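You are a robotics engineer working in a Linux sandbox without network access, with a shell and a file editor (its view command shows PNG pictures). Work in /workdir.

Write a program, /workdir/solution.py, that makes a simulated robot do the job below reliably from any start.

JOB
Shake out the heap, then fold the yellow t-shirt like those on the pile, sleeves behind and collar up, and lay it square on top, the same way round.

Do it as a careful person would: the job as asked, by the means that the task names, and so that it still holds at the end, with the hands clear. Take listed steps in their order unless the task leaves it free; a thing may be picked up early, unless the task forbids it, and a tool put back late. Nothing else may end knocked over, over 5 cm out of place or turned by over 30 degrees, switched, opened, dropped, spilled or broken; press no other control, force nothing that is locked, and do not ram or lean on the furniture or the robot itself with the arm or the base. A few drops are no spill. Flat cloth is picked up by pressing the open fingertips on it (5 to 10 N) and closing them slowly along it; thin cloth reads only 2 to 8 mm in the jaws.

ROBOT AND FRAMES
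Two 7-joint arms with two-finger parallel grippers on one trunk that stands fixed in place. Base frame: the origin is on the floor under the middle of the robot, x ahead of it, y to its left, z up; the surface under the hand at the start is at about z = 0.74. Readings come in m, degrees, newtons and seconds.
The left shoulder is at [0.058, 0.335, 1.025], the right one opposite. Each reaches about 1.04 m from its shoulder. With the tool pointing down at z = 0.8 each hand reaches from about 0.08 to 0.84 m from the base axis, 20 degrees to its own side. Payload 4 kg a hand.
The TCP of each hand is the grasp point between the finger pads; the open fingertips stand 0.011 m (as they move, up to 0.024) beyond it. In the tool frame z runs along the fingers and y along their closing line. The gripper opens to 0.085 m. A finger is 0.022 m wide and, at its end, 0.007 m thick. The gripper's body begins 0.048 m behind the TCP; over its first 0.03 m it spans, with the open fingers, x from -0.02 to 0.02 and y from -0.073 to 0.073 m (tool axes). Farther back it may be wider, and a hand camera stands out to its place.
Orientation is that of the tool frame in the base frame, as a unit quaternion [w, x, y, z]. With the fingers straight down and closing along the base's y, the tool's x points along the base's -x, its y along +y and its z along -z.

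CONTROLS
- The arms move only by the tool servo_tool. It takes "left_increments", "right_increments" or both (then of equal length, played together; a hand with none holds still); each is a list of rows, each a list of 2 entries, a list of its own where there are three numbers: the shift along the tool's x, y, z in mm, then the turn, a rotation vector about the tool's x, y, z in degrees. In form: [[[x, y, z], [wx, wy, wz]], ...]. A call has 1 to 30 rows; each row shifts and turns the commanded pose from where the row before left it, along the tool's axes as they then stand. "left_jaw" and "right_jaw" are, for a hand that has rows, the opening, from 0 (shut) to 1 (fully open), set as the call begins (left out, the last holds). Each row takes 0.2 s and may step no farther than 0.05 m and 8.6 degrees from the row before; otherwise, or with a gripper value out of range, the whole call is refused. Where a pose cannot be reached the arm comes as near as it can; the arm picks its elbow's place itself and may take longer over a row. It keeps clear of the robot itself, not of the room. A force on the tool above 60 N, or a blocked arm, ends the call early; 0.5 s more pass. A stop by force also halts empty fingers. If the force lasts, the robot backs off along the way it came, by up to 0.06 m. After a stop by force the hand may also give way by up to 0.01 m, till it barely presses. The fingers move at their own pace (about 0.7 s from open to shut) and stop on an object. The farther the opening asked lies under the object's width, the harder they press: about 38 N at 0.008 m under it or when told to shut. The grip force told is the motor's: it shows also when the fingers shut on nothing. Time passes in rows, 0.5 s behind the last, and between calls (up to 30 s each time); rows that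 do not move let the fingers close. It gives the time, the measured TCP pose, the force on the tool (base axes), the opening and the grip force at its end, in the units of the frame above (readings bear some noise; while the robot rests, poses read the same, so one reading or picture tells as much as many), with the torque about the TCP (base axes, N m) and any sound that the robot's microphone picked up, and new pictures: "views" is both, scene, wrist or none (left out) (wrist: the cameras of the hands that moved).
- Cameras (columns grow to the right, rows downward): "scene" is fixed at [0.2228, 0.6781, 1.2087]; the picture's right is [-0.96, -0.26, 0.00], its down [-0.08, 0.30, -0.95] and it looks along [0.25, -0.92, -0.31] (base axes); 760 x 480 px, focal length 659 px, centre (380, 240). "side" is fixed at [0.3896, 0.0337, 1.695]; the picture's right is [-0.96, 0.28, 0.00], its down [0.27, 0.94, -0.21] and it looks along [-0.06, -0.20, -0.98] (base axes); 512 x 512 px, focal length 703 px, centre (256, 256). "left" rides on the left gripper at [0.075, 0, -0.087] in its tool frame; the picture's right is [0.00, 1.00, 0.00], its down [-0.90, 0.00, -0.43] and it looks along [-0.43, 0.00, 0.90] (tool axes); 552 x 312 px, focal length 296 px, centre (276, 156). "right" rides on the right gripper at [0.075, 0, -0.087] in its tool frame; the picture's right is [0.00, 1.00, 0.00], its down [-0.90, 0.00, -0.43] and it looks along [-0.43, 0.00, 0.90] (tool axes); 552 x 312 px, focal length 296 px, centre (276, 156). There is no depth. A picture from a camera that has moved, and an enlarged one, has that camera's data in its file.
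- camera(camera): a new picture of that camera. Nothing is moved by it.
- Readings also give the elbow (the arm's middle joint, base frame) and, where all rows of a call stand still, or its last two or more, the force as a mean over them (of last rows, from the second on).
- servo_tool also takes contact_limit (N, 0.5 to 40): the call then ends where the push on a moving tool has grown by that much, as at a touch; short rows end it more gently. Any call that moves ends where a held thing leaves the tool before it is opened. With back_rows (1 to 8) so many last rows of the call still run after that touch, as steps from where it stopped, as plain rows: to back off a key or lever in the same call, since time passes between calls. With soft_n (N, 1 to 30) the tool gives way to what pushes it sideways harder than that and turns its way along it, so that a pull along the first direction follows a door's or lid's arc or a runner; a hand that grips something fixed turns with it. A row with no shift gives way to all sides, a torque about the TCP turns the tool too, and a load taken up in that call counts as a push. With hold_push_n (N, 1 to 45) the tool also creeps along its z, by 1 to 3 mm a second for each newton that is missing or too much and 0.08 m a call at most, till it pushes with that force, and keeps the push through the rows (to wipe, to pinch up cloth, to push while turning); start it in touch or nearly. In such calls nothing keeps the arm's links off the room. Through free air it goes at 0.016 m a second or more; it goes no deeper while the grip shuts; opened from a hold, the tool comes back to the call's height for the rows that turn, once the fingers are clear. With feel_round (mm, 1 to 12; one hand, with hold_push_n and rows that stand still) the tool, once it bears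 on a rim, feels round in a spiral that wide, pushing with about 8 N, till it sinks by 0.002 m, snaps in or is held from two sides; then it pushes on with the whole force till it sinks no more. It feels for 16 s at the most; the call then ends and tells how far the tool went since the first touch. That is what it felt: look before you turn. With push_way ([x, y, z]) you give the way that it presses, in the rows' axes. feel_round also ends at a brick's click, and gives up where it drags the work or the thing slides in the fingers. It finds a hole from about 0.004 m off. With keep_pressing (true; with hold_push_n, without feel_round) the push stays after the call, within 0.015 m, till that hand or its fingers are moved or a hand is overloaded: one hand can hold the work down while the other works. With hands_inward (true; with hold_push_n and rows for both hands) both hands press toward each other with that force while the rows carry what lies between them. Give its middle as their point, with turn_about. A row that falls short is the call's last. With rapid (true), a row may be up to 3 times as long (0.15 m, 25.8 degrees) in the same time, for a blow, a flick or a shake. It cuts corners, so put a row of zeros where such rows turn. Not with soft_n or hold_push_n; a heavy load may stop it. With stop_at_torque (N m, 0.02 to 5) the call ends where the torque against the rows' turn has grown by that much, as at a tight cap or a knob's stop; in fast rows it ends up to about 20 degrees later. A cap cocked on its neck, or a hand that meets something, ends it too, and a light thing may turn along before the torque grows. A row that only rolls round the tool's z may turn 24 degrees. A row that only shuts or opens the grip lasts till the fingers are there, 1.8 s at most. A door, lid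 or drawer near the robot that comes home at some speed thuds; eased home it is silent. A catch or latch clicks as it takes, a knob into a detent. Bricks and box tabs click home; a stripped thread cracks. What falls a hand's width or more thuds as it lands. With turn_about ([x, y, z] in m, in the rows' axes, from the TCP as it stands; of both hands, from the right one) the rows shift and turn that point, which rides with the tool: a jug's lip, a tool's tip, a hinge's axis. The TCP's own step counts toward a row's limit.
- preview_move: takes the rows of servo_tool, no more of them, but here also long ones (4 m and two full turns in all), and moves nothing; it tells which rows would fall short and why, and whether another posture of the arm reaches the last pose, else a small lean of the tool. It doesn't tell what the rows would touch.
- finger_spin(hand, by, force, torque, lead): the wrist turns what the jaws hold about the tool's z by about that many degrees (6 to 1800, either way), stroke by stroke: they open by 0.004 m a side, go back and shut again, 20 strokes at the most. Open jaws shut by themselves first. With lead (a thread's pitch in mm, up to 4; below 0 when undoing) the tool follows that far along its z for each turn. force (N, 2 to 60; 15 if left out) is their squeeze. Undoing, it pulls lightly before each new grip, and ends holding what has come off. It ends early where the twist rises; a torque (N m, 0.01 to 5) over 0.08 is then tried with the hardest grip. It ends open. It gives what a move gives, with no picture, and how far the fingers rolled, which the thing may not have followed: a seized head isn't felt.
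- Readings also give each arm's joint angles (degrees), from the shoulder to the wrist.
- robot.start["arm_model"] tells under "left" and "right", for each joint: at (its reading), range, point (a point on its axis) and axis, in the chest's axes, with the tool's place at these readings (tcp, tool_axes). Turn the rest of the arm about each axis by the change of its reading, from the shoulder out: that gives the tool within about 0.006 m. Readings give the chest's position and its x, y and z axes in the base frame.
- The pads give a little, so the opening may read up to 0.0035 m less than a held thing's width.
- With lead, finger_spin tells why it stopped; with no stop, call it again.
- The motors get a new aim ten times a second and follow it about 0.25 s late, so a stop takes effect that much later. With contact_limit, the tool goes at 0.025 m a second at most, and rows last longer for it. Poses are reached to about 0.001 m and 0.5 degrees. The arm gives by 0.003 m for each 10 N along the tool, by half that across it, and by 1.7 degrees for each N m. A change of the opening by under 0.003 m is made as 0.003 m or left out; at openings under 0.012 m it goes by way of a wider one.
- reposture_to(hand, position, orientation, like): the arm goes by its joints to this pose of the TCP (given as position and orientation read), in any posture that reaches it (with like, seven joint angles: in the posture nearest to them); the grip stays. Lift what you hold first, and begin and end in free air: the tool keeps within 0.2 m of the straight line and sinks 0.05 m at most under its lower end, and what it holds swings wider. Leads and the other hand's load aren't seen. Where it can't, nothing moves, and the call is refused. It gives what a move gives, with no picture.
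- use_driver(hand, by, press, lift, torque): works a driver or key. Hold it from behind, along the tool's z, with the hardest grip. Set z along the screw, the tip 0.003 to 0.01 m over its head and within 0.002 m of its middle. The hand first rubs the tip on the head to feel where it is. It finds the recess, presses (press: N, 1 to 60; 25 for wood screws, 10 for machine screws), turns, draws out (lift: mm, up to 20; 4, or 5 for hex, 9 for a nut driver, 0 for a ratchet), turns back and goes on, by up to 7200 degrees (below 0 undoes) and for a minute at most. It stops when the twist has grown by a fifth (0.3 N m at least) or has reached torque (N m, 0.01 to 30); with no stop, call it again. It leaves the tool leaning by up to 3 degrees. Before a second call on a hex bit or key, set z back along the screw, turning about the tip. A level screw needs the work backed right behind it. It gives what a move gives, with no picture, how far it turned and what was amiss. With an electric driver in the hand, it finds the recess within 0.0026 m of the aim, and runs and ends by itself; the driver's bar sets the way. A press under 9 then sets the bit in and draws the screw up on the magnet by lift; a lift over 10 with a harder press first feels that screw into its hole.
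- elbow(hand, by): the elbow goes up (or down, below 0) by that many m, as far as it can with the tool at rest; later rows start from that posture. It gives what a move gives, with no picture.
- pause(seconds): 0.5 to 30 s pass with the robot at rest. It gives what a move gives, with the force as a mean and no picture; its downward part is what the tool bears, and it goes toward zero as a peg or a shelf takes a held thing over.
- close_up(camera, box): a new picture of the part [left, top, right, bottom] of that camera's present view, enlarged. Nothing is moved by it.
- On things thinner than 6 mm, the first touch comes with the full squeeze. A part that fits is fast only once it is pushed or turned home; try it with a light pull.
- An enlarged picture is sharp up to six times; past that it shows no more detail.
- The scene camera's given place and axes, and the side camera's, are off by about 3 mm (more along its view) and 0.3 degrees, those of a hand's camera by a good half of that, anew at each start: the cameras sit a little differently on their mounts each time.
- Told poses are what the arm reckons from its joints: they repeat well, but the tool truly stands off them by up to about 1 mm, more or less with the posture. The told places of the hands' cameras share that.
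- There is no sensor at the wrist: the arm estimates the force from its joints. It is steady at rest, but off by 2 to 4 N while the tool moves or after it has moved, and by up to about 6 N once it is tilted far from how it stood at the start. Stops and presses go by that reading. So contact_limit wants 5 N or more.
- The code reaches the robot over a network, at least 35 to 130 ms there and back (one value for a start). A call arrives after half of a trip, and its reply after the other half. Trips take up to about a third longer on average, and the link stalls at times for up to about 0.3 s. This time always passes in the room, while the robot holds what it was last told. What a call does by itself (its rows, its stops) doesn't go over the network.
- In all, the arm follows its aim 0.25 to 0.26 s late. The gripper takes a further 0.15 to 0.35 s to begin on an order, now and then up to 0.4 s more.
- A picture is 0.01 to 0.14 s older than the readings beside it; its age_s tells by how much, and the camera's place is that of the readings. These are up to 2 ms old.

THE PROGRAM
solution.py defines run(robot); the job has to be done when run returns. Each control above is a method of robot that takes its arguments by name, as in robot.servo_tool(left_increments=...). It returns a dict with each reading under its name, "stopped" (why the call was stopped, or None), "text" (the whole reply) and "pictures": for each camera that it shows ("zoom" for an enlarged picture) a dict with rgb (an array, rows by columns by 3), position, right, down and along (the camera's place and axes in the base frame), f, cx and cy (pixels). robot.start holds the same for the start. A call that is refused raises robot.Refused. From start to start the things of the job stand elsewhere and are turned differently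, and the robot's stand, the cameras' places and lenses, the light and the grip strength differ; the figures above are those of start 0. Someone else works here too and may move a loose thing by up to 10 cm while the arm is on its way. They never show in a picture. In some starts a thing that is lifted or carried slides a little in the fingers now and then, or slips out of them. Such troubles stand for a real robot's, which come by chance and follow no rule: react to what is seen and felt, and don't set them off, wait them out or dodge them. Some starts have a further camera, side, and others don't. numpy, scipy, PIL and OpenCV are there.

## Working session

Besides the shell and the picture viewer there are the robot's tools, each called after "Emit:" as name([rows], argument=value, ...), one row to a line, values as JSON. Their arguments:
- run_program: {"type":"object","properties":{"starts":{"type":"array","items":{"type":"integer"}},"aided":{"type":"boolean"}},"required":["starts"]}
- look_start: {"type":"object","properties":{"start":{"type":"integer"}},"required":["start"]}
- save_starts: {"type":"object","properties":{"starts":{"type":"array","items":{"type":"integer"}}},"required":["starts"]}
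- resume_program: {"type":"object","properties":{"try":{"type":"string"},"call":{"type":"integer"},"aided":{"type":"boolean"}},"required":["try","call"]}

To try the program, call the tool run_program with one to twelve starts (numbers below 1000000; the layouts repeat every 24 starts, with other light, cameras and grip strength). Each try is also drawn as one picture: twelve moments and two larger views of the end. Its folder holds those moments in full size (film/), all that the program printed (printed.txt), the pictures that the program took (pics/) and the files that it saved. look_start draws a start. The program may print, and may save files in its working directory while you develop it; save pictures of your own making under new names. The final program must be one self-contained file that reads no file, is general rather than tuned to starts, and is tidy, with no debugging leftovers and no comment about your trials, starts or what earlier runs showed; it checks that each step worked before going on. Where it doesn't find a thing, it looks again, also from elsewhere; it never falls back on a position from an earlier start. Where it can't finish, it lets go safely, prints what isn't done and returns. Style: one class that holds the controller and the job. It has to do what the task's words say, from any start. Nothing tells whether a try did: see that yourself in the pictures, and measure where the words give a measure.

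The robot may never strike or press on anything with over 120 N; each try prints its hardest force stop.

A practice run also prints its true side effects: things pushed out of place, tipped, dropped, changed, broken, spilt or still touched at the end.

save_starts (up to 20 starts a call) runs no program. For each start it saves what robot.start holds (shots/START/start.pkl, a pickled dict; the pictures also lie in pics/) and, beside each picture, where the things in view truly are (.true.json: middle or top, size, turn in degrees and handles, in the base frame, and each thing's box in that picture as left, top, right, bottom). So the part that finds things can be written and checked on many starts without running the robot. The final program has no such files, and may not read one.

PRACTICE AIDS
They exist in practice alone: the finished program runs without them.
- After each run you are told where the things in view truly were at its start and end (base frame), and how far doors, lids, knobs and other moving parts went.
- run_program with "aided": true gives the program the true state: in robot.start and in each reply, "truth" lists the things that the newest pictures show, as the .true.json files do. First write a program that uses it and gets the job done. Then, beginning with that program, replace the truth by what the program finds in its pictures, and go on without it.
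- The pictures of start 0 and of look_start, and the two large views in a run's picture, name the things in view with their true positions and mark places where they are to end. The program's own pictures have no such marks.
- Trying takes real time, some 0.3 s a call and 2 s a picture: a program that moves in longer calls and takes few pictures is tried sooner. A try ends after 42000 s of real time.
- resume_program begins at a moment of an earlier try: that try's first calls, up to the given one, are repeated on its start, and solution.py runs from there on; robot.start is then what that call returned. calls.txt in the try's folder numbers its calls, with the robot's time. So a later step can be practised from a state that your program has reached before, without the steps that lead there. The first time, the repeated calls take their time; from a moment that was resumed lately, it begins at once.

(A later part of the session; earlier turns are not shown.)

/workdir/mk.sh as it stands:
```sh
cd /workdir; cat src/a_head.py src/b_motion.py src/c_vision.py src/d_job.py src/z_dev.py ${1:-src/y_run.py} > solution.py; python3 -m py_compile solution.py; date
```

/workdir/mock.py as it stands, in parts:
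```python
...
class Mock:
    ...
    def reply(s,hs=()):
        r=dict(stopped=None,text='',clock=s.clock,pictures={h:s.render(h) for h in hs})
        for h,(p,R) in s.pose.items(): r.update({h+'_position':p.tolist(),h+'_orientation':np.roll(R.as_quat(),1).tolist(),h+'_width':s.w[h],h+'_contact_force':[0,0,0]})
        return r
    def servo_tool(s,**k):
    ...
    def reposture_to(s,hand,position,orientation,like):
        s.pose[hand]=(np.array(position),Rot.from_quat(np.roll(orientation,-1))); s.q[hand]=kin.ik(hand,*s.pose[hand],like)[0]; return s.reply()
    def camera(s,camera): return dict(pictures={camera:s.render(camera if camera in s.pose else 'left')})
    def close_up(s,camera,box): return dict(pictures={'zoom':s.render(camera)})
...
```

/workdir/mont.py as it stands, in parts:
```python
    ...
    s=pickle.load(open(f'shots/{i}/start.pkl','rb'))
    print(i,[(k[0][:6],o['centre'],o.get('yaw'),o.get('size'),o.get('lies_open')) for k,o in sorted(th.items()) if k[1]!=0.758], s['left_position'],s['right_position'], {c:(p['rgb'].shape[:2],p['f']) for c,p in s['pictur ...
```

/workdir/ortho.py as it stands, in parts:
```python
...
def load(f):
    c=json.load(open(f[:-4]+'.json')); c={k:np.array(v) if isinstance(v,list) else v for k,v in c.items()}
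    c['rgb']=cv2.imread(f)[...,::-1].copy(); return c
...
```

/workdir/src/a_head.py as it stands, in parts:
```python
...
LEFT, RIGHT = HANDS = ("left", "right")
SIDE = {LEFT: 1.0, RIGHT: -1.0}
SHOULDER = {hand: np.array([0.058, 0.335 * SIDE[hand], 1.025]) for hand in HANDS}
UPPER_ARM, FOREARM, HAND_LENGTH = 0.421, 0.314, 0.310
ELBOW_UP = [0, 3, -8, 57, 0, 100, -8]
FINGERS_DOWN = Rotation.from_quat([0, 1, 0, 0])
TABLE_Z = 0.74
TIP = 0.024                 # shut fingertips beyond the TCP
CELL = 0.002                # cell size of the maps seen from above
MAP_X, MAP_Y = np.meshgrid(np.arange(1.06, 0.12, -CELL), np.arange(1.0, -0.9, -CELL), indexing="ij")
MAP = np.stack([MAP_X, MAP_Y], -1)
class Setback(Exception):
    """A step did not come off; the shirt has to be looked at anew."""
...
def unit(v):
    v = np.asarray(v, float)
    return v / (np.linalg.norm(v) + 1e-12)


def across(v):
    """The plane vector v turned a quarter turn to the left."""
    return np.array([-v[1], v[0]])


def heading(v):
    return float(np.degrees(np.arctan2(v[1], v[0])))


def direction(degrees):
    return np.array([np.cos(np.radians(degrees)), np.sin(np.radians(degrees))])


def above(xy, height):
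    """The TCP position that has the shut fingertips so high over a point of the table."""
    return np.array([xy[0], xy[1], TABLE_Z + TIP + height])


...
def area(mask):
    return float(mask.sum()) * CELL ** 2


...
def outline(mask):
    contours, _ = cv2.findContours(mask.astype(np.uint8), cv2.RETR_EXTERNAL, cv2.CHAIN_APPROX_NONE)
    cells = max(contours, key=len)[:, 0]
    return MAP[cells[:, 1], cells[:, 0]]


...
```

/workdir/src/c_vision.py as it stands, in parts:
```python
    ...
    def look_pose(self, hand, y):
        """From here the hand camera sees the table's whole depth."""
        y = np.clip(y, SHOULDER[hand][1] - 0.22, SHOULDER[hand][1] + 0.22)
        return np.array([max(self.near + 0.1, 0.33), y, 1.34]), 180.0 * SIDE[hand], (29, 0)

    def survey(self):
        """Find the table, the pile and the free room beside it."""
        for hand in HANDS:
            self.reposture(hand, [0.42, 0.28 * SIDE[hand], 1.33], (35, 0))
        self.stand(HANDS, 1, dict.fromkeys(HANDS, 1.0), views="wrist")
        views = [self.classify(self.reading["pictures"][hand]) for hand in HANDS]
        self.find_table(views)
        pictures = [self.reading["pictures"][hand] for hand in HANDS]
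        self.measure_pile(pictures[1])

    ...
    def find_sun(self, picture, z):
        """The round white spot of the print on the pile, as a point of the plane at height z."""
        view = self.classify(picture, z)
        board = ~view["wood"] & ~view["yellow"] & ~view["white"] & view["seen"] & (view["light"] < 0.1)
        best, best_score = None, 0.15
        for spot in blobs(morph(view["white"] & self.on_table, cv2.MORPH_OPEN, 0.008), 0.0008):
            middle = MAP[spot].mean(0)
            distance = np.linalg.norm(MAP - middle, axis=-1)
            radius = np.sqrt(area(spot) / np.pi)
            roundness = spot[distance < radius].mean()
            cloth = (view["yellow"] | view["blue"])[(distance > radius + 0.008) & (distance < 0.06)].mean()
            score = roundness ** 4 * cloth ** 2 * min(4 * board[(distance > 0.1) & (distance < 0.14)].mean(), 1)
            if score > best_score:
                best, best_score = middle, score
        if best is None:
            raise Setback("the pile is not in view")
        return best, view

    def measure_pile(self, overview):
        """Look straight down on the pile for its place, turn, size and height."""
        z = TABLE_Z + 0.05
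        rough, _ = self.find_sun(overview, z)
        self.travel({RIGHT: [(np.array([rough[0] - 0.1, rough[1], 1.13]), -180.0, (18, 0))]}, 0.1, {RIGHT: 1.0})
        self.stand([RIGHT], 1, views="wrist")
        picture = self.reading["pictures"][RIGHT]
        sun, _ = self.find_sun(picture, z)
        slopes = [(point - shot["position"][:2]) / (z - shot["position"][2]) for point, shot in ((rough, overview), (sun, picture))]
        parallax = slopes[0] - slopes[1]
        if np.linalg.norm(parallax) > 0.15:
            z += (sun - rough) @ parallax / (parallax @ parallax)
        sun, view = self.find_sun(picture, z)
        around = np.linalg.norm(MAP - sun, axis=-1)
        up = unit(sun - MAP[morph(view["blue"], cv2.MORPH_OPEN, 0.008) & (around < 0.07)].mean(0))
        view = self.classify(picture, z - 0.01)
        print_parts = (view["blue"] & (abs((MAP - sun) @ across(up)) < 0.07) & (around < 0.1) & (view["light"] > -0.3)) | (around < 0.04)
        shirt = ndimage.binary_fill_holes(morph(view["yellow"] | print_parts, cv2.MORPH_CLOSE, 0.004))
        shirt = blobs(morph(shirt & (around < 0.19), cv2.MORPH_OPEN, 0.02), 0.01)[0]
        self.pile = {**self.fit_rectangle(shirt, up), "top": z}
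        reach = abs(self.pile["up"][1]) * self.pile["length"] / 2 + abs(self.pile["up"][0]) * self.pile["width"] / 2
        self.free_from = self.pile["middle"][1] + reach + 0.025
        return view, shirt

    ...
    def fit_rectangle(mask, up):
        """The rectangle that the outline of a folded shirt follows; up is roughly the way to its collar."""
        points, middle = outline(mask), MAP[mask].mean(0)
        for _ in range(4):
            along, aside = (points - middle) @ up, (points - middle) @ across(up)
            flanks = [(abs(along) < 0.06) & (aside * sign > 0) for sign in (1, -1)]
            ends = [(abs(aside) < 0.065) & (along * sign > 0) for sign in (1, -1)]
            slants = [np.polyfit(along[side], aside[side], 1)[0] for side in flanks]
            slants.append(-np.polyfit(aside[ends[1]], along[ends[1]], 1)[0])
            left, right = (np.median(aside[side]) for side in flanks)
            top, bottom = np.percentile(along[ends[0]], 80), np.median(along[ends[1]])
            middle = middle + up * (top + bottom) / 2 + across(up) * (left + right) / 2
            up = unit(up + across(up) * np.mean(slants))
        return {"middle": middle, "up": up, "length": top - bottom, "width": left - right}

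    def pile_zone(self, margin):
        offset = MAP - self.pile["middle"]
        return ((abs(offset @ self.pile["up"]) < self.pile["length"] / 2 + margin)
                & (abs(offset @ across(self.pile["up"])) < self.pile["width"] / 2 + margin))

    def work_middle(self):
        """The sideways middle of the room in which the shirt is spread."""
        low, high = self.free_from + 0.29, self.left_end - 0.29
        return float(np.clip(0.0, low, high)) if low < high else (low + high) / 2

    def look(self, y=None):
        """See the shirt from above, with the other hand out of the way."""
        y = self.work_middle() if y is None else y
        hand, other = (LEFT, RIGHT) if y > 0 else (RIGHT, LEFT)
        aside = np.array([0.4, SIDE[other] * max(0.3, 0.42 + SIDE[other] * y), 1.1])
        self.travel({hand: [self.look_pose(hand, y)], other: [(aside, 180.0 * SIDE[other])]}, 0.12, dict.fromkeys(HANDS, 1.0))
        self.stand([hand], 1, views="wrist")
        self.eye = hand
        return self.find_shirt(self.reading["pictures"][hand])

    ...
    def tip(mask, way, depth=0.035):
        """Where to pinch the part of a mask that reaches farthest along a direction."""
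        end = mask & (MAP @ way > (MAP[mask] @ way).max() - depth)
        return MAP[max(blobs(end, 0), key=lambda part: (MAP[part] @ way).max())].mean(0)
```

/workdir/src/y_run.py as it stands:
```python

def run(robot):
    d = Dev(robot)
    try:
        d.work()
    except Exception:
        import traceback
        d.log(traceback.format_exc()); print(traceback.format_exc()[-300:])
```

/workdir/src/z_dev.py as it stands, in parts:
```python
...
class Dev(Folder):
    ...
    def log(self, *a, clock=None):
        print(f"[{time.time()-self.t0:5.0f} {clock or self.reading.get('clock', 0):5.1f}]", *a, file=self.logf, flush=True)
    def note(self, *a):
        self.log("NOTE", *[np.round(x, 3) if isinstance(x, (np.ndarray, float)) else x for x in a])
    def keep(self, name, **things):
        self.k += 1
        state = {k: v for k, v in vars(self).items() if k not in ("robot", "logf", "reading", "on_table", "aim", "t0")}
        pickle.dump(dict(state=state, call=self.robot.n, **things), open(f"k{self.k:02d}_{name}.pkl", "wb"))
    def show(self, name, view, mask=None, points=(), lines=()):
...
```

View /workdir/v/m.png

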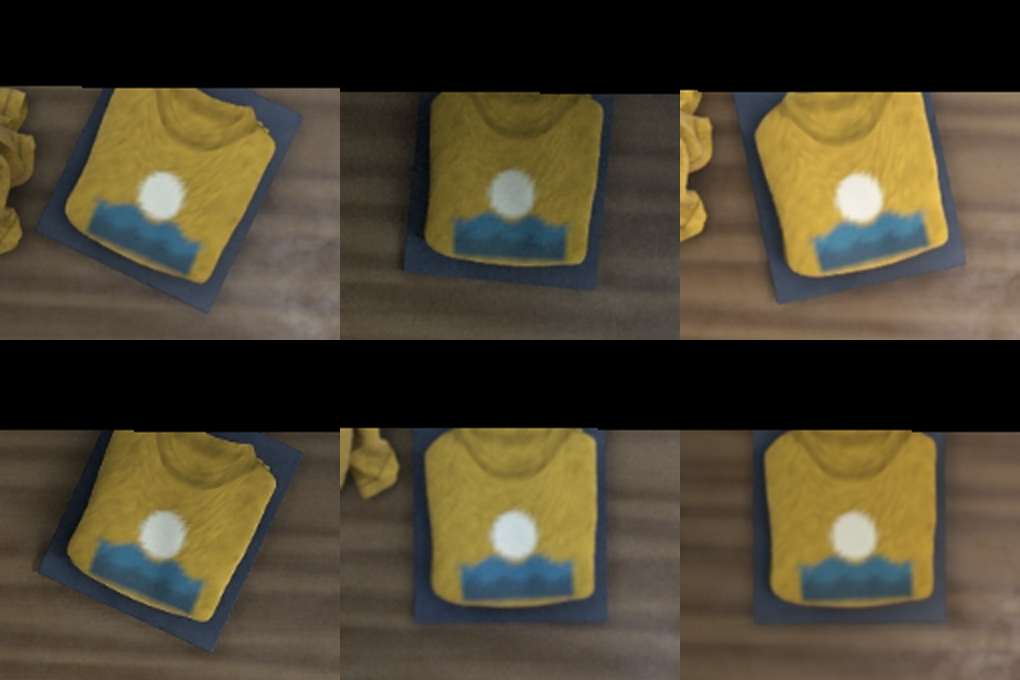

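```bash
cd /workdir && cp -r src src_v1 && python3 - <<'E'
import re
a=open('src/a_head.py').read()
a=a.replace('UPPER_ARM, FOREARM, HAND_LENGTH = 0.421, 0.314, 0.310','UPPER_ARM, FOREARM, HAND_LENGTH = 0.421, 0.314, 0.334')
a=a.replace('''    """The TCP position that has the shut fingertips so high over a point of the table."""
    return np.array([xy[0], xy[1], TABLE_Z + TIP + height])''','''    """The place so high over a point of the table."""
    return np.array([xy[0], xy[1], TABLE_Z + height])''')
a=a.replace('''def heading(v):''','''def distance(a, b):
    return float(np.linalg.norm(np.asarray(a) - b))


def heading(v):''')
open('src/a_head.py','w').write(a)
c=open('src/c_vision.py').read()
c=c.replace('distance = np.linalg.norm(MAP - middle, axis=-1)','around = np.linalg.norm(MAP - middle, axis=-1)').replace('spot[distance < radius]','spot[around < radius]').replace('(distance > radius + 0.008) & (distance < 0.06)','(around > radius + 0.008) & (around < 0.06)').replace('(distance > 0.1) & (distance < 0.14)','(around > 0.1) & (around < 0.14)')
c=c.replace('np.array([max(self.near + 0.1, 0.33), y, 1.34]), 180.0 * SIDE[hand], (29, 0)','np.array([max(self.near + 0.075, 0.32), y, 1.32]), 180.0 * SIDE[hand], (30, 0)')
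c=c.replace('self.reposture(hand, [0.42, 0.28 * SIDE[hand], 1.33], (35, 0))','self.reposture(hand, np.array([0.434, 0.28 * SIDE[hand], 1.31]), (35, 0))')
c=c.replace('np.array([rough[0] - 0.1, rough[1], 1.13]), -180.0, (18, 0)','np.array([rough[0] - 0.035, rough[1], 1.14]), -180.0, (22, 0)')
c=c.replace('left, right = (np.median(aside[side]) for side in flanks)','left, right = np.percentile(aside[flanks[0]], 85), np.percentile(aside[flanks[1]], 15)')
c=c.replace('top, bottom = np.percentile(along[ends[0]], 80), np.median(along[ends[1]])','top, bottom = np.percentile(along[ends[0]], 90), np.percentile(along[ends[1]], 20)')
c=c.replace('''        aside = np.array([0.4, SIDE[other] * max(0.3, 0.42 + SIDE[other] * y), 1.1])
        self.travel({hand: [self.look_pose(hand, y)], other: [(aside, 180.0 * SIDE[other])]}, 0.12, dict.fromkeys(HANDS, 1.0))''','''        self.travel({hand: [self.look_pose(hand, y)], other: [self.park_pose(other, y)]}, 0.12, dict.fromkeys(HANDS, 1.0))''')
open('src/c_vision.py','w').write(c)
E
cat > src/b_motion.py <<'E'

    # ------------------------------------------------------------------ moving the arms

    def take_measured_poses(self, hands):
        for hand in hands:
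            w, x, y, z = self.reading[hand + "_orientation"]
            self.aim[hand] = (np.array(self.reading[hand + "_position"]), Rotation.from_quat([x, y, z, w]))

    def tips(self, hand):
        """Where the shut fingertips are aimed."""
        position, rotation = self.aim[hand]
        return position + rotation.apply([0, 0, TIP])

    @staticmethod
    def lean(hand, place):
        """The least outward lean (degrees) with which the fingertips comfortably reach a place."""
        offset = np.asarray(place) - SHOULDER[hand]
        leans = np.radians(np.arange(-30.0, 85.0, 0.2))
        out = np.hypot(*offset[:2]) - HAND_LENGTH * np.sin(leans)
        up = offset[2] + HAND_LENGTH * np.cos(leans)
        span = np.hypot(out, up)
        bend = np.arccos(np.clip((span ** 2 + FOREARM ** 2 - UPPER_ARM ** 2) / (2 * span * FOREARM), -1, 1))
        wrist = np.arctan2(up, out) - bend + np.pi / 2 - leans
        strain = np.maximum(span - 0.715, 0) + np.maximum(0.27 - span, 0) + 0.1 * np.maximum(wrist - np.radians(106), 0)
        return float(np.round(np.degrees(leans[np.argmin(strain + 1e-4 * abs(leans))]), 3))

    def attitude(self, hand, place, yaw, tilt=(0, 0)):
        """Fingers down, turned by yaw; their tips lean by the plane vector tilt (degrees), more where reach needs it."""
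        outward = unit((np.asarray(place) - SHOULDER[hand])[:2])
        needed = self.lean(hand, place)
        tilt = np.asarray(tilt, float)
        if needed:
            tilt = tilt + outward * np.sign(needed) * max(abs(needed) - max(np.sign(needed) * tilt @ outward, 0), 0)
        leaning = Rotation.from_rotvec([tilt[1], -tilt[0], 0], degrees=True)
        return leaning * Rotation.from_euler("z", yaw, degrees=True) * FINGERS_DOWN

    def send(self, poses, jaws=None, **options):
        """Play one TCP pose a row for each hand. Returns whether all rows were run."""
        count = len(next(iter(poses.values())))
        for first in range(0, count, 30):
            arguments = dict(options)
            for hand, sequence in poses.items():
                rows = []
                for position, rotation in sequence[first:first + 30]:
                    last_position, last_rotation = self.aim[hand]
                    back = last_rotation.inv()
                    rows.append([(1000 * back.apply(position - last_position)).tolist(),
                                 (back * rotation).as_rotvec(degrees=True).tolist()])
                    self.aim[hand] = (position, rotation)
                arguments[hand + "_increments"] = rows
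                if jaws and hand in jaws:
                    arguments[hand + "_jaw"] = float(jaws[hand] / OPEN)
            self.reading = self.robot.servo_tool(**arguments)
            astray = max(distance(self.reading[hand + "_position"], self.aim[hand][0]) for hand in poses)
            fell_short = any("out of reach" in key for key in self.reading)
            if self.reading["stopped"] or fell_short or astray > 0.02 or "hold_push_n" in options:
                self.take_measured_poses(poses)
            if self.reading["stopped"] or astray > 0.02:
                return False
        return True

    def stand(self, hands, rows, jaws=None, **options):
        return self.send({hand: [self.aim[hand]] * rows for hand in hands}, jaws, **options)

    def travel(self, routes, step=0.04, jaws=None, **options):
        """Move the fingertips together through their stations, each (place, yaw or None[, tilt])."""
        rapid = step > 0.045
        most_turn, most_shift = (np.radians(16.0), 0.145) if rapid else (np.radians(8.5), 0.049)
        poses = {hand: [self.aim[hand]] for hand in routes}
        for stations in zip(*routes.values()):
            legs = {}
            for hand, (place, yaw, *tilt) in zip(routes, stations):
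                position, rotation = poses[hand][-1]
                start = position + rotation.apply([0, 0, TIP])
                yaw = self.yaw[hand] if yaw is None else yaw
                deviation = (rotation * self.attitude(hand, start, self.yaw[hand]).inv()).as_rotvec()
                legs[hand] = (start, np.asarray(place, float), self.yaw[hand], yaw, np.array(tilt[0] if tilt else (0, 0)), deviation)
                self.yaw[hand] = yaw
            count = max(1, *(int(np.ceil(distance(leg[0], leg[1]) / step - 1e-6)) for leg in legs.values()))
            while True:
                rows = {hand: [self.pose_on_leg(hand, leg, (i + 1) / count) for i in range(count)] for hand, leg in legs.items()}
                pairs = [pair for hand in routes for pair in zip(poses[hand][-1:] + rows[hand], rows[hand])]
                if all((a[1].inv() * b[1]).magnitude() <= most_turn and distance(a[0], b[0]) <= most_shift for a, b in pairs):
                    break
                count += 1
                if count > 90:
                    raise Setback("a hand cannot be led that way")
            for hand in routes:
                poses[hand] += rows[hand]
        if rapid:
            options["rapid"] = True
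        return self.send({hand: sequence[1:] for hand, sequence in poses.items()}, jaws, **options)

    def pose_on_leg(self, hand, leg, share):
        start, end, first_yaw, last_yaw, tilt, deviation = leg
        place = start + (end - start) * share
        rotation = self.attitude(hand, place, first_yaw + (last_yaw - first_yaw) * share, tilt * share)
        rotation = Rotation.from_rotvec(deviation * (1 - share)) * rotation
        return place - rotation.apply([0, 0, TIP]), rotation

    def reposture(self, hand, place, tilt):
        """Bring the arm into its elbow-up posture, with the wrist in the middle of its range."""
        self.yaw[hand] = 180.0 * SIDE[hand]
        rotation = self.attitude(hand, place, self.yaw[hand], tilt)
        x, y, z, w = rotation.as_quat()
        self.reading = self.robot.reposture_to(hand=hand, position=(place - rotation.apply([0, 0, TIP])).tolist(),
                                               orientation=[w, x, y, z], like=ELBOW_UP)
        self.take_measured_poses([hand])

    @staticmethod
    def park_pose(hand, y):
        """Where a hand waits while the other works about this far to the side."""
        return np.array([0.36, SIDE[hand] * np.clip(0.5 + SIDE[hand] * y, 0.33, 0.75), 1.06]), 160.0 * SIDE[hand]

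    @staticmethod
    def yaw_for(hand, point, closing, turn=0.0, camera_toward=None):
        """A yaw that closes the fingers along a plane vector and leaves the wrist room for a turn."""
        middle = 160.0 * SIDE[hand] + heading(point - SHOULDER[hand][:2])
        choices = sorted((heading(closing) - 90 + 180 * k for k in range(-4, 5)), key=lambda yaw: abs(yaw + turn / 2 - middle))
        choices = [yaw for yaw in choices[:2] if max(abs(yaw - middle), abs(yaw + turn - middle)) <= 150] or choices[:1]
        return choices[0] if camera_toward is None else min(choices, key=lambda yaw: direction(yaw) @ camera_toward)

    # ------------------------------------------------------------------ handling cloth

    def width(self, hand):
        return self.reading[hand + "_width"]

    def check_hold(self):
        if any(self.width(hand) < 0.0005 for hand in self.holding):
            raise Setback("the cloth is not in the fingers")

    def carry(self, routes, step=0.04, **options):
        """Travel with cloth in the fingers."""
        arrived = self.travel(routes, step, **options)
        self.check_hold()
        if not arrived:
            raise Setback("a move with the cloth was cut short")

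    def pinch(self, points, closing, opening=0.04, push=7.0, turn=0.0, height=0.004):
        """Press each hand's open fingertips on the cloth at its point and shut them along a plane vector."""
        yaws = {}
        for hand, point in points.items():
            away = [point - other for other in points.values() if 0 < distance(point, other) < 0.24]
            leaning = abs(self.lean(hand, above(point, 0))) > 6
            line = across(point - SHOULDER[hand][:2]) if leaning else closing
            yaws[hand] = self.yaw_for(hand, point, line, turn, away[0] if away else None)
        routes = {hand: [(above(point, 0.16), yaws[hand]), (above(point, height + 0.045), None)] for hand, point in points.items()}
        for hand in set(HANDS) - set(points):
            routes[hand] = [self.park_pose(hand, next(iter(points.values()))[1])] * 2
        if not self.travel(routes, 0.1, dict.fromkeys(points, opening)):
            raise Setback("a hand does not get to the cloth")
        self.travel({hand: [(above(point, height + 0.008), None), (above(point, height), None)] for hand, point in points.items()}, 0.02)
        self.stand(points, 3, hold_push_n=push)
        self.stand(points, 2, dict.fromkeys(points, 0.0), hold_push_n=push)
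        self.holding |= set(points)
        self.check_hold()

    def let_go(self, opening=0.03):
        hands = sorted(self.holding)
        self.holding = set()
        if hands:
            self.stand(hands, 2, dict.fromkeys(hands, opening))
            self.travel({hand: [(self.tips(hand) + [0, 0, 0.12], None)] for hand in hands})

    def shake(self, depth=0.11, times=2):
        strokes = {hand: [(self.aim[hand][0] - [0, 0, depth], self.aim[hand][1]), self.aim[hand]] * times
                   for hand in sorted(self.holding)}
        self.send(strokes, rapid=True)
        self.check_hold()

    def stretch(self, most, slack=0.012):
        """Draw the two hands apart until the cloth between them is taut. Returns the span to hold it with."""
        left, right = self.tips(LEFT), self.tips(RIGHT)
        way = unit(left - right) * max(most - distance(left, right), 0.004) / 2
        taut = not self.travel({LEFT: [(left + way, None)], RIGHT: [(right - way, None)]}, 0.005, contact_limit=5.0)
        self.check_hold()
        return distance(self.tips(LEFT), self.tips(RIGHT)) - slack * taut
E
python3 - <<'E'
a=open('/workdir/src/a_head.py').read()
a=a.replace('CELL = 0.002 ','OPEN = 0.085\nCELL = 0.002 ')
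open('/workdir/src/a_head.py','w').write(a)
c=open('/workdir/src/c_vision.py').read()
c=c.replace('dict.fromkeys(HANDS, 1.0)','dict.fromkeys(HANDS, OPEN)').replace('{RIGHT: 1.0}','{RIGHT: OPEN}')
open('/workdir/src/c_vision.py','w').write(c)
E
python3 - <<'E'
# joint 7 middle vs heading, from logs of the kinematic model
import numpy as np, kin
from scipy.spatial.transform import Rotation as R
FD=R.from_quat([0,1,0,0])
print(kin.M['left']['range'])
for h,s in(('left',1),('right',-1)):
  for p in [(0.3,0.36),(0.5,0.33),(0.5,0.0),(0.6,0.6),(0.4,-0.1)]:
    p=np.array([p[0],s*p[1],0.77]); q,e,a=kin.ik(h,p,R.from_euler('z',180*s,degrees=True)*FD,[0,3,-8,57,0,100,-8])
    hd=np.degrees(np.arctan2(p[1]-0.335*s,p[0]-0.058)); print(h,p,round(hd),q.round(),round(e,4))
E
grep -h -i "joint angles" runs/008_start0/calls.txt | head -3 | cut -c1-300; head -c 600 runs/008_start0/calls.txt
```

```text
[[-175.0, 175.0], [-126.0, 126.0], [-175.0, 175.0], [2.0, 145.0], [-175.0, 175.0], [-117.0, 117.0], [-175.0, 175.0]]
left [0.3  0.36 0.77] 6 [ -9.  29.  -2. 144.   9.   7.  -1.] 0.0
left [0.5  0.33 0.77] -1 [ -3.  41.  -5. 107.   6.  32.  -5.] 0.0
left [0.5  0.   0.77] -37 [ 36.  50.  -2.  84.   2.  47. -38.] 0.0
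left [0.6  0.6  0.77] 26 [-30.  56.  -6.  70.   6.  55.  23.] 0.0
left [ 0.4  -0.1   0.77] -52 [ 51.  50.  -1.  84.   1.  46. -52.] 0.0
right [ 0.3  -0.36  0.77] -6 [ -9.  29.  -2. 144.   9.   7.  -1.] 0.0
right [ 0.5  -0.33  0.77] 1 [ -3.  41.  -5. 107.   6.  32.  -5.] 0.0
right [ 0.5  -0.    0.77] 37 [ 36.  50.  -2.  84.   2.  47. -38.] 0.0
right [ 0.6  -0.6   0.77] -26 [-30.  56.  -6.  70.   6.  55.  22.] 0.0
right [0.4  0.1  0.77] 52 [ 51.  50.  -1.  84.   1.  46. -52.] 0.0
1 8.3 s reposture_to
2 16.6 s reposture_to
3 17.4 s servo_tool
4 19.1 s servo_tool
5 20.1 s servo_tool
6 21.9 s servo_tool
7 22.7 s servo_tool
8 25.9 s servo_tool
9 27.8 s servo_tool
10 29.0 s servo_tool
11 34.8 s servo_tool
12 38.0 s servo_tool
13 41.5 s servo_tool
14 45.5 s servo_tool
15 47.8 s servo_tool
16 48.9 s servo_tool
17 51.2 s servo_tool
18 52.0 s servo_tool
19 55.9 s servo_tool
20 57.8 s servo_tool
21 59.0 s servo_tool
22 62.4 s servo_tool
23 64.9 s servo_tool
24 67.6 s servo_tool
25 70.8 s servo_tool
26 73.3 s servo_tool
27 74.5 s servo_tool
28 78.1 s servo_tool
29 78.8 s servo_to
```

```bash
cd /workdir && sed -i 's/middle = 160.0 \* SIDE\[hand\] + heading/middle = 178.0 * SIDE[hand] + heading/; s/abs(yaw + turn - middle)) <= 150/abs(yaw + turn - middle)) <= 145/' src/b_motion.py && cat > src/d_job.py <<'E'

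    # ------------------------------------------------------------------ shaking out

    def nearest_hand(self, *points):
        """The hand that reaches these points of the table most easily."""
        return min(HANDS, key=lambda hand: max(distance(point, SHOULDER[hand][:2]) for point in points))

    def share_out(self, a, b):
        """Which hand takes which of two points."""
        def effort(points):
            reach = max(distance(points[hand], SHOULDER[hand][:2]) for hand in HANDS)
            return reach + 2 * max(points[RIGHT][1] - points[LEFT][1], 0)
        return min(({LEFT: a, RIGHT: b}, {LEFT: b, RIGHT: a}), key=effort)

    def trail(self, point, way):
        """Lift the shirt by one point, shake it and lay it out in a line."""
        middle, x = self.work_middle(), self.near + 0.22
        hand = self.nearest_hand(point, (x, middle))
        self.pinch({hand: point}, across(way))
        start, end = np.array([x, middle - 0.24 * SIDE[hand]]), np.array([x, middle + 0.25 * SIDE[hand]])
        self.carry({hand: [(above(point, 0.2), None), (above(start, 0.56), None)]}, 0.07)
        self.shake()
        self.carry({hand: [(above(start, 0.45), None), (above(end - [0, 0.04 * SIDE[hand]], 0.05), None), (above(end, 0.012), None)]}, 0.06)
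        self.let_go()

    def spread(self, points, most, drag, hang):
        """Lift the shirt by two points, draw it taut, shake it and lay it down along x (drag is 1 or -1)."""
        line = points[LEFT] - points[RIGHT]
        span, turn = np.linalg.norm(line), 90 - heading(line)
        self.pinch(points, across(line), turn=turn)
        yaws = {hand: self.yaw[hand] + turn for hand in HANDS}
        y = self.work_middle()
        end = self.near + 0.08 if drag < 0 else self.near + 0.09 + hang
        start = end - drag * (hang + 0.07)

        def station(x, height):
            return {hand: (above([x, y + SIDE[hand] * span / 2], height), yaws[hand]) for hand in HANDS}

        def follow(*stations, step):
            self.carry({hand: [each[hand] for each in stations] for hand in HANDS}, step)

        shaking = np.clip(start, self.near + 0.12, 0.62)
        follow({hand: (above(points[hand], 0.2), None) for hand in HANDS}, station(shaking, hang + 0.12), step=0.07)
        span = self.stretch(max(most, span))
        self.note("span", span)
        follow(station(shaking, hang + 0.12), step=0.04)
        self.shake()
        self.robot.camera(camera="scene")
        follow(station(start, hang + 0.02), station(start, hang - 0.02), station(end - drag * 0.04, 0.05), station(end, 0.012), step=0.06)
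        self.let_go()

    def flip(self, moves, opening=0.04, height=0.004, rise=0.75, end=0.015):
        """Pinch points and lay them over a crease; moves gives each hand's (point, goal)."""
        way = unit(sum(goal - point for point, goal in moves.values()))
        self.pinch({hand: point for hand, (point, _) in moves.items()}, way, opening, height=height)
        routes = {}
        for hand, (point, goal) in moves.items():
            radius = distance(point, goal) / 2
            routes[hand] = [(above(point + (goal - point) * (1 - np.cos(a)) / 2, height + (end - height) * a / np.pi + rise * radius * np.sin(a)), None)
                            for a in np.linspace(0, np.pi, 11)[1:]]
        self.carry(routes)
        self.robot.camera(camera="scene")
        self.let_go()

    def transfer(self, points, up, length, inset):
        """Carry the folded shirt by its collar end to the pile."""
        pile = self.pile
        turn = (heading(pile["up"]) - heading(up) + 180) % 360 - 180
        self.pinch(points, up, 0.05, turn=turn, height=0.015)
        middle = np.mean(list(points.values()), axis=0)
        rise = pile["top"] - TABLE_Z
        aside = {hand: (point - middle) @ across(up) for hand, point in points.items()}
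        yaws = {hand: self.yaw[hand] + turn for hand in points}
        def station(hand, along, height):
            return above(pile["middle"] + pile["up"] * along + across(pile["up"]) * aside[hand], rise + height), yaws[hand]
        end = length / 2 - inset
        self.carry({hand: [(above(point - up * 0.06, 0.12), None), (above(point - up * 0.1, 0.27), None), station(hand, -length / 2 - 0.02, 0.22)] for hand, point in points.items()})
        self.robot.camera(camera="scene")
        self.carry({hand: [station(hand, -length / 2 - 0.02, length - inset - 0.01), station(hand, end - 0.02, 0.045), station(hand, end, 0.018)] for hand in points}, 0.025)
        self.robot.camera(camera="scene")
        self.let_go()
E
cat > src/x_exp.py <<'E'

STARTS = @STARTS@
VARIANTS = @VARIANTS@

class Exp(Dev):
    def see(self, name, y=None, zoom=True):
        view = self.look(y)
        self.keep(name)
        if zoom:
            p = self.reading["pictures"][self.eye]
            d = np.c_[MAP[view["shirt"]], np.full(view["shirt"].sum(), TABLE_Z)] - p["position"]
            uv = np.c_[d @ p["right"], d @ p["down"]] / (d @ p["along"])[:, None] * p["f"] + [p["cx"], p["cy"]]
            lo, hi = uv.min(0) - 6, uv.max(0) + 6
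            w, h = 552 / 2.4, 312 / 2.4
            nx, ny = int(np.ceil((hi[0] - lo[0]) / w)), int(np.ceil((hi[1] - lo[1]) / h))
            for x in (np.linspace(lo[0], hi[0] - w, nx) if nx > 1 else [(lo[0] + hi[0] - w) / 2]):
                for yy in (np.linspace(lo[1], hi[1] - h, ny) if ny > 1 else [(lo[1] + hi[1] - h) / 2]):
                    x, yy = np.clip(x, 0, 552 - w), np.clip(yy, 0, 312 - h)
                    self.robot.close_up(camera=self.eye, box=[int(x), int(yy), int(x + w), int(yy + h)])
        t = self.truths["yellow t-shirt"]
        self.P = dict(zip("HhSsN", (np.array(p[:2]) for p in t["own_corners"] + [t["neck"]])))
        self.open = t["lies_open"]
        self.name = name
        return view

    def near_corner(self, mask, p, inset=0.02):
        part = mask & (np.linalg.norm(MAP - p, axis=-1) < 0.045)
        return p + unit(MAP[part].mean(0) - p) * inset if part.any() else p

    def work(self):
        key = min(STARTS, key=lambda s: distance(STARTS[s], self.robot.start["left_position"]))
        V = VARIANTS[key]
        self.note("start", key, V)
        self.survey()
        self.note(self.near, self.far, self.right_end, self.left_end, self.pile, heading(self.pile["up"]), self.free_from, self.work_middle(), self.truths.get("folded yellow t-shirt"))
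        view = self.see("heap", self.pile["middle"][1] + 0.3)
        shirt = view["shirt"]
        if V["first"] == "trail":
            rim = outline(shirt & ~self.pile_zone(0.07))
            way = unit(max(rim - MAP[shirt].mean(0), key=np.linalg.norm))
            point = self.tip(shirt & ~self.pile_zone(0.07), way, 0.03)
            self.show("heap", view, shirt, [point])
            self.trail(point, way)
            view = self.see("trail")
        done = []
        for i in range(5):
            shirt, P = view["shirt"], self.P
            rim = outline(shirt)
            def clean(k):
                around = np.linalg.norm(MAP - P[k], axis=-1) < 0.025
                return shirt[around].mean() < 0.62 and all(distance(P[k], P[j]) > 0.025 for j in "HhSs" if j != k)
            free = [k for k in "HhSs" if clean(k)]
            order = ["Hh", "sH", "Sh", "sS", "sh", "SH"]
            if i == 0 and V["first"] != "trail": order = [V["first"]]; free = "HhSs"
            if done and done[-1] == "Hh" and self.open > 0.7:
                if V["last"] == "Hh" and self.open > 0.85: break
                order = {"side": ["sH", "Sh"], "sh": ["shoulders"], "Hh": ["Hh"]}[V["last"]] + order
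            elif done and self.open > 0.85 and (done[-1] == "shoulders" or V["last"] == "side"):
                break
            pair = next((p for p in order if p == "shoulders" or all(k in free for k in p)), None)
            if pair == "shoulders":
                mid = (P["H"] + P["h"]) / 2; side = unit(P["H"] - P["h"]); up = across(side) * np.sign(across(side) @ (P["N"] - mid))
                pts = [self.tip(shirt & (abs((MAP - mid) @ side - a) < 0.008), up, 0.04) for a in (0.125, -0.125)]
            elif pair:
                pts = [self.near_corner(shirt, P[k]) for k in pair]
            else:
                a = P[free[0]] if free else max(rim, key=lambda p: distance(p, MAP[shirt].mean(0)))
                pts = [self.near_corner(shirt, a), self.near_corner(shirt, max(rim, key=lambda p: distance(p, a)))]
            points = self.share_out(*pts)
            self.show(self.name, view, shirt, pts)
            line = points[LEFT] - points[RIGHT]
            beyond = (MAP[shirt].mean(0) - pts[0]) @ -across(line) > 0
            face_up = area(view["blue"]) > 0.001
            drag = -1 if (beyond != face_up or pair not in ("Hh", "shoulders", "sH", "Sh") or self.open < 0.5) else 1
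            self.note("pair", pair, free, "drag", drag, "face_up", face_up)
            try:
                self.spread(points, {"Hh": 0.27, "shoulders": 0.27, "sH": 0.34, "Sh": 0.34}.get(pair, 0.47), drag, 0.33)
            except Setback as e:
                self.note("setback", e); self.let_go()
            done.append(pair)
            view = self.see(f"spread_{pair}")
        self.fold_exp(view, V)

    def fold_exp(self, view, V):
        shirt, P = view["shirt"], self.P
        mid = (P["H"] + P["h"]) / 2; side = unit(P["H"] - P["h"]); up = across(side) * np.sign(across(side) @ (P["N"] - mid))
        op = V["opening"]
        self.show(self.name, view, shirt)
        for n, (hem, sleeve, sign) in enumerate((("H", "s", 1), ("h", "S", -1))):
            out = side * sign
            mirror = lambda p: p - out * (2 * ((p - mid) @ out - 0.085) - op * 0.35)
            def hem_point():
                return self.P[hem] + up * 0.02 - out * op * V["bite"]
            def sleeve_point():
                return self.tip(view["shirt"] & ((MAP - mid) @ up > 0.2), out, 0.02) + out * 0.008 - out * op * V["bite"]
            if V["sides"] == "two":
                pts = self.share_out(hem_point(), sleeve_point())
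                self.show(f"pre{n}", view, view["shirt"], list(pts.values()) + [mirror(p) for p in pts.values()])
                self.flip({h: (p, mirror(p)) for h, p in pts.items()}, op)
                view = self.see(f"side{n}", zoom=False)
            else:
                for what in V["sides"]:
                    p = hem_point() if what == "h" else sleeve_point()
                    self.show(f"pre{n}{what}", view, view["shirt"], [p, mirror(p)])
                    self.flip({self.nearest_hand(p, mirror(p)): (p, mirror(p))}, op)
                    view = self.see(f"side{n}{what}", zoom=False)
        shirt = view["shirt"]
        box = self.fit_rectangle(shirt, up); up = box["up"]
        self.note(box)
        top, bottom = box["middle"] + up * box["length"] / 2, box["middle"] - up * box["length"] / 2
        if V["half"] == 1:
            p = self.tip(shirt & (abs((MAP - top) @ across(up)) < 0.01), up, 0.05)
            pts = {self.nearest_hand(p, bottom): p}
        else:
            pts = self.share_out(*(self.tip(shirt & (abs((MAP - top) @ across(up) - a) < 0.01), up, 0.05) for a in (0.065, -0.065)))
        crease = top - up * 0.185
        mirror = lambda p: p - up * (2 * (p - crease) @ up - 0.025)
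        self.show("prehalf", view, shirt, list(pts.values()) + [mirror(p) for p in pts.values()])
        self.flip({h: (p, mirror(p)) for h, p in pts.items()}, 0.05, height=0.01, end=0.025)
        view = self.see("half")
        shirt = view["shirt"]
        box = self.fit_rectangle(shirt, -up); up = box["up"]
        self.note(box)
        inset = V["inset"]
        p = box["middle"] + up * (box["length"] / 2 - inset)
        pts = {RIGHT: p} if V["carry"] == 1 or up[0] < 0.3 else self.share_out(p + across(up) * 0.06, p - across(up) * 0.06)
        self.show("half", view, shirt, pts.values())
        self.transfer(pts, up, box["length"], inset)
        self.travel({RIGHT: [(np.array([self.pile["middle"][0] - 0.035, self.pile["middle"][1], 1.17]), -180.0, (22, 0))], LEFT: [self.park_pose(LEFT, 0)]}, 0.1, {RIGHT: OPEN})
        self.stand([RIGHT], 1, views="wrist")
        cv2.imwrite("s99_end.png", self.reading["pictures"][RIGHT]["rgb"][..., ::-1])


def run(robot):
    d = Exp(robot)
    try:
        d.work()
    except Exception:
        import traceback
        d.log(traceback.format_exc()); print(traceback.format_exc()[-100:])
E
cat > gen.py <<'E'
import pickle,sys
def gen(src, variants):
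    st={s:[round(float(v),4) for v in pickle.load(open(f'/workdir/shots/{s}/start.pkl','rb'))['left_position']] for s in variants}
    open('/workdir/src/y_gen.py','w').write(open(src).read().replace('@STARTS@',repr(st)).replace('@VARIANTS@',repr(variants)))
E
python3 - <<'E'
import json,glob
for s in range(24):
    T={}
    for f in glob.glob(f'/workdir/shots/{s}/pics/*.true.json'):
        j=json.load(open(f)); j=j if isinstance(j,list) else j.get('things',j)
        for t in j: T[t['name']]=t
    p=[t for n,t in T.items() if n.startswith('folded')][0]; y=T['yellow t-shirt']; oc=y['own_corners']
    print(s,'pile',p['centre'][:2],p['yaw']+90,'heap',y['centre'][:2],'H',oc[0][:2],'S',oc[2][:2],'s',oc[3][:2])
E
```

```text
0 pile [0.439, -0.27] -26.0 heap [0.451, -0.044] H [0.349, -0.066] S [0.528, -0.104] s [0.415, 0.053]
1 pile [0.41, -0.261] 20.0 heap [0.535, -0.056] H [0.431, -0.067] S [0.605, -0.124] s [0.509, 0.044]
2 pile [0.492, -0.296] 11.0 heap [0.604, 0.017] H [0.503, -0.008] S [0.682, -0.041] s [0.564, 0.113]
3 pile [0.631, -0.268] -23.0 heap [0.531, 0.027] H [0.428, 0.01] S [0.604, -0.037] s [0.499, 0.125]
4 pile [0.569, -0.263] -6.0 heap [0.555, 0.062] H [0.453, 0.084] S [0.601, -0.024] s [0.561, 0.166]
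5 pile [0.626, -0.51] 11.0 heap [0.652, -0.287] H [0.552, -0.317] S [0.733, -0.34] s [0.607, -0.194]
6 pile [0.459, -0.293] -8.0 heap [0.513, 0.025] H [0.417, -0.015] S [0.599, -0.02] s [0.459, 0.114]
7 pile [0.594, -0.2] -16.0 heap [0.578, 0.077] H [0.476, 0.099] S [0.623, -0.009] s [0.585, 0.181]
8 pile [0.584, -0.259] -11.0 heap [0.622, 0.042] H [0.52, 0.018] S [0.7, -0.016] s [0.583, 0.138]
9 pile [0.649, -0.334] 19.0 heap [0.501, -0.099] H [0.398, -0.115] S [0.573, -0.164] s [0.47, 0.0]
10 pile [0.632, -0.224] 9.0 heap [0.474, 0.029] H [0.37, 0.036] S [0.531, -0.05] s [0.465, 0.132]
11 pile [0.586, -0.272] -34.0 heap [0.443, 0.011] H [0.339, 0.005] S [0.51, -0.06] s [0.422, 0.112]
12 pile [0.542, -0.25] -3.0 heap [0.544, 0.018] H [0.441, 0.001] S [0.617, -0.046] s [0.512, 0.116]
13 pile [0.56, -0.272] 9.0 heap [0.531, -0.044] H [0.43, -0.069] S [0.609, -0.102] s [0.491, 0.052]
14 pile [0.659, 0.027] -26.0 heap [0.655, 0.341] H [0.554, 0.315] S [0.733, 0.284] s [0.614, 0.436]
15 pile [0.587, -0.19] 13.0 heap [0.471, 0.064] H [0.367, 0.06] S [0.536, -0.009] s [0.452, 0.165]
16 pile [0.559, -0.313] -10.0 heap [0.627, 0.001] H [0.529, -0.034] S [0.711, -0.048] s [0.578, 0.092]
17 pile [0.494, -0.18] -11.0 heap [0.541, 0.043] H [0.446, 0.001] S [0.628, 0.001] s [0.485, 0.131]
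18 pile [0.57, -0.26] -3.0 heap [0.523, 0.037] H [0.42, 0.048] S [0.578, -0.044] s [0.519, 0.14]
19 pile [0.638, -0.22] -15.0 heap [0.64, 0.095] H [0.537, 0.106] S [0.694, 0.014] s [0.636, 0.199]
20 pile [0.476, -0.187] 0.0 heap [0.587, 0.012] H [0.491, -0.028] S [0.673, -0.033] s [0.533, 0.101]
21 pile [0.512, -0.29] 29.0 heap [0.552, 0.013] H [0.463, -0.041] S [0.644, -0.019] s [0.486, 0.093]
22 pile [0.664, -0.293] -4.0 heap [0.604, -0.056] H [0.5, -0.064] S [0.671, -0.126] s [0.581, 0.045]
23 pile [0.578, -0.306] 0.0 heap [0.59, -0.011] H [0.505, -0.07] S [0.684, -0.036] s [0.519, 0.064]
```

```bash
cd /workdir && cat > g1.py <<'E'
from gen import gen
def V(first,last,sides,opening,bite,half,carry,inset): return dict(first=first,last=last,sides=sides,opening=opening,bite=bite,half=half,carry=carry,inset=inset)
gen('src/x_exp.py',{
 2:V('sS','Hh','hs',0.04,0.5,1,1,0.055),
 3:V('sS','sh','sh',0.04,0.5,2,2,0.03),
 4:V('sS','side','two',0.04,0.5,1,1,0.055),
 6:V('sH','side','two',0.03,0.5,2,1,0.04),
 8:V('sH','Hh','sh',0.03,0.5,1,1,0.055),
 12:V('sS','side','two',0.04,0.3,2,1,0.055),
 13:V('trail','Hh','hs',0.04,0.3,2,2,0.03),
 16:V('trail','side','two',0.04,0.5,1,1,0.04),
 18:V('sS','sh','hs',0.03,0.5,2,2,0.03),
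 21:V('trail','sh','sh',0.04,0.3,1,1,0.055),
 22:V('sS','Hh','sh',0.04,0.5,2,1,0.055),
 11:V('trail','side','two',0.03,0.3,2,1,0.055),
})
E
python3 g1.py && sh mk.sh src/y_gen.py && python3 - <<'E'
import re
s=open('/workdir/mock.py').read()
s=s.replace("        for h,(p,R) in s.pose.items(): r.update(","        r['truth']=[dict(name='yellow t-shirt',own_corners=[[.40,.0,.75],[.40,.27,.75],[.68,.33,.75],[.68,-.06,.75]],neck=[.72,.135,.75],lies_open=0.9)]\n        for h,(p,R) in s.pose.items(): r.update(")
open('/workdir/mock.py','w').write(s)
E
time python3 mock.py runs/008_start4/pics/076_left.png runs/008_start4/pics/005_right.png 2>&1 | tail -20; grep NOTE /tmp/mock/log.txt | cut -c1-200; tail -5 /tmp/mock/log.txt | cut -c1-200
```

```text
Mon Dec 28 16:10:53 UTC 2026
clock 127.00000000000004
[    0   0.0] NOTE start 8 {'first': 'sH', 'last': 'Hh', 'sides': 'sh', 'opening': 0.03, 'bite': 0.5, 'half': 1, 'carry': 1, 'inset': 0.055}
[    1   2.6] NOTE 0.374 0.934 -0.48 0.576 {'middle': array([ 0.56892555, -0.26522811]), 'up': array([ 0.99709543, -0.07616234]), 'length': np.float64(0.17297365565782008), 'width': np.float64(0.16675
[    1   4.6] NOTE pair sH HhSs drag -1 face_up False
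[    3  14.6] NOTE span 0.34
[    4  25.4] NOTE pair Hh ['H', 'h', 'S', 's'] drag -1 face_up False
[    6  34.4] NOTE span 0.274
[   12  94.8] NOTE {'middle': array([0.5599929 , 0.06305375]), 'up': array([ 0.79276259, -0.60953053]), 'length': np.float64(0.1866843036544551), 'width': np.float64(0.17605003461257718)}
[   13 108.2] NOTE {'middle': array([0.54796112, 0.06148141]), 'up': array([-0.53164759,  0.84696567]), 'length': np.float64(0.20275736417399645), 'width': np.float64(0.1761473572456536)}
[   14 122.0] #96 servo_tool rows=13 {} | r 0.6152 -0.2688 0.8320 F 0.0 0.0 0.0 w 3.0 
[   14 123.0] #98 servo_tool rows=2 {'right_jaw': 0.3529411764705882} | r 0.6152 -0.2688 0.8320 F 0.0 0.0 0.0 w 30.0 
[   14 124.2] #99 servo_tool rows=3 {} | r 0.6152 -0.2688 0.9520 F 0.0 0.0 0.0 w 30.0 
[   15 126.2] #100 servo_tool rows=7 {'rapid': True, 'right_jaw': 1.0} | l 0.3600 0.5000 1.0840 F 0.0 0.0 0.0 w 85.0 | r 0.5249 -0.2652 1.1923 F 0.0 0.0 0.0 w 85.0 
[   15 127.0] #101 servo_tool rows=1 {'views': 'wrist'} | r 0.5249 -0.2652 1.1923 F 0.0 0.0 0.0 w 85.0 
real	0m15.338s
user	0m14.975s
sys	0m0.259s
```

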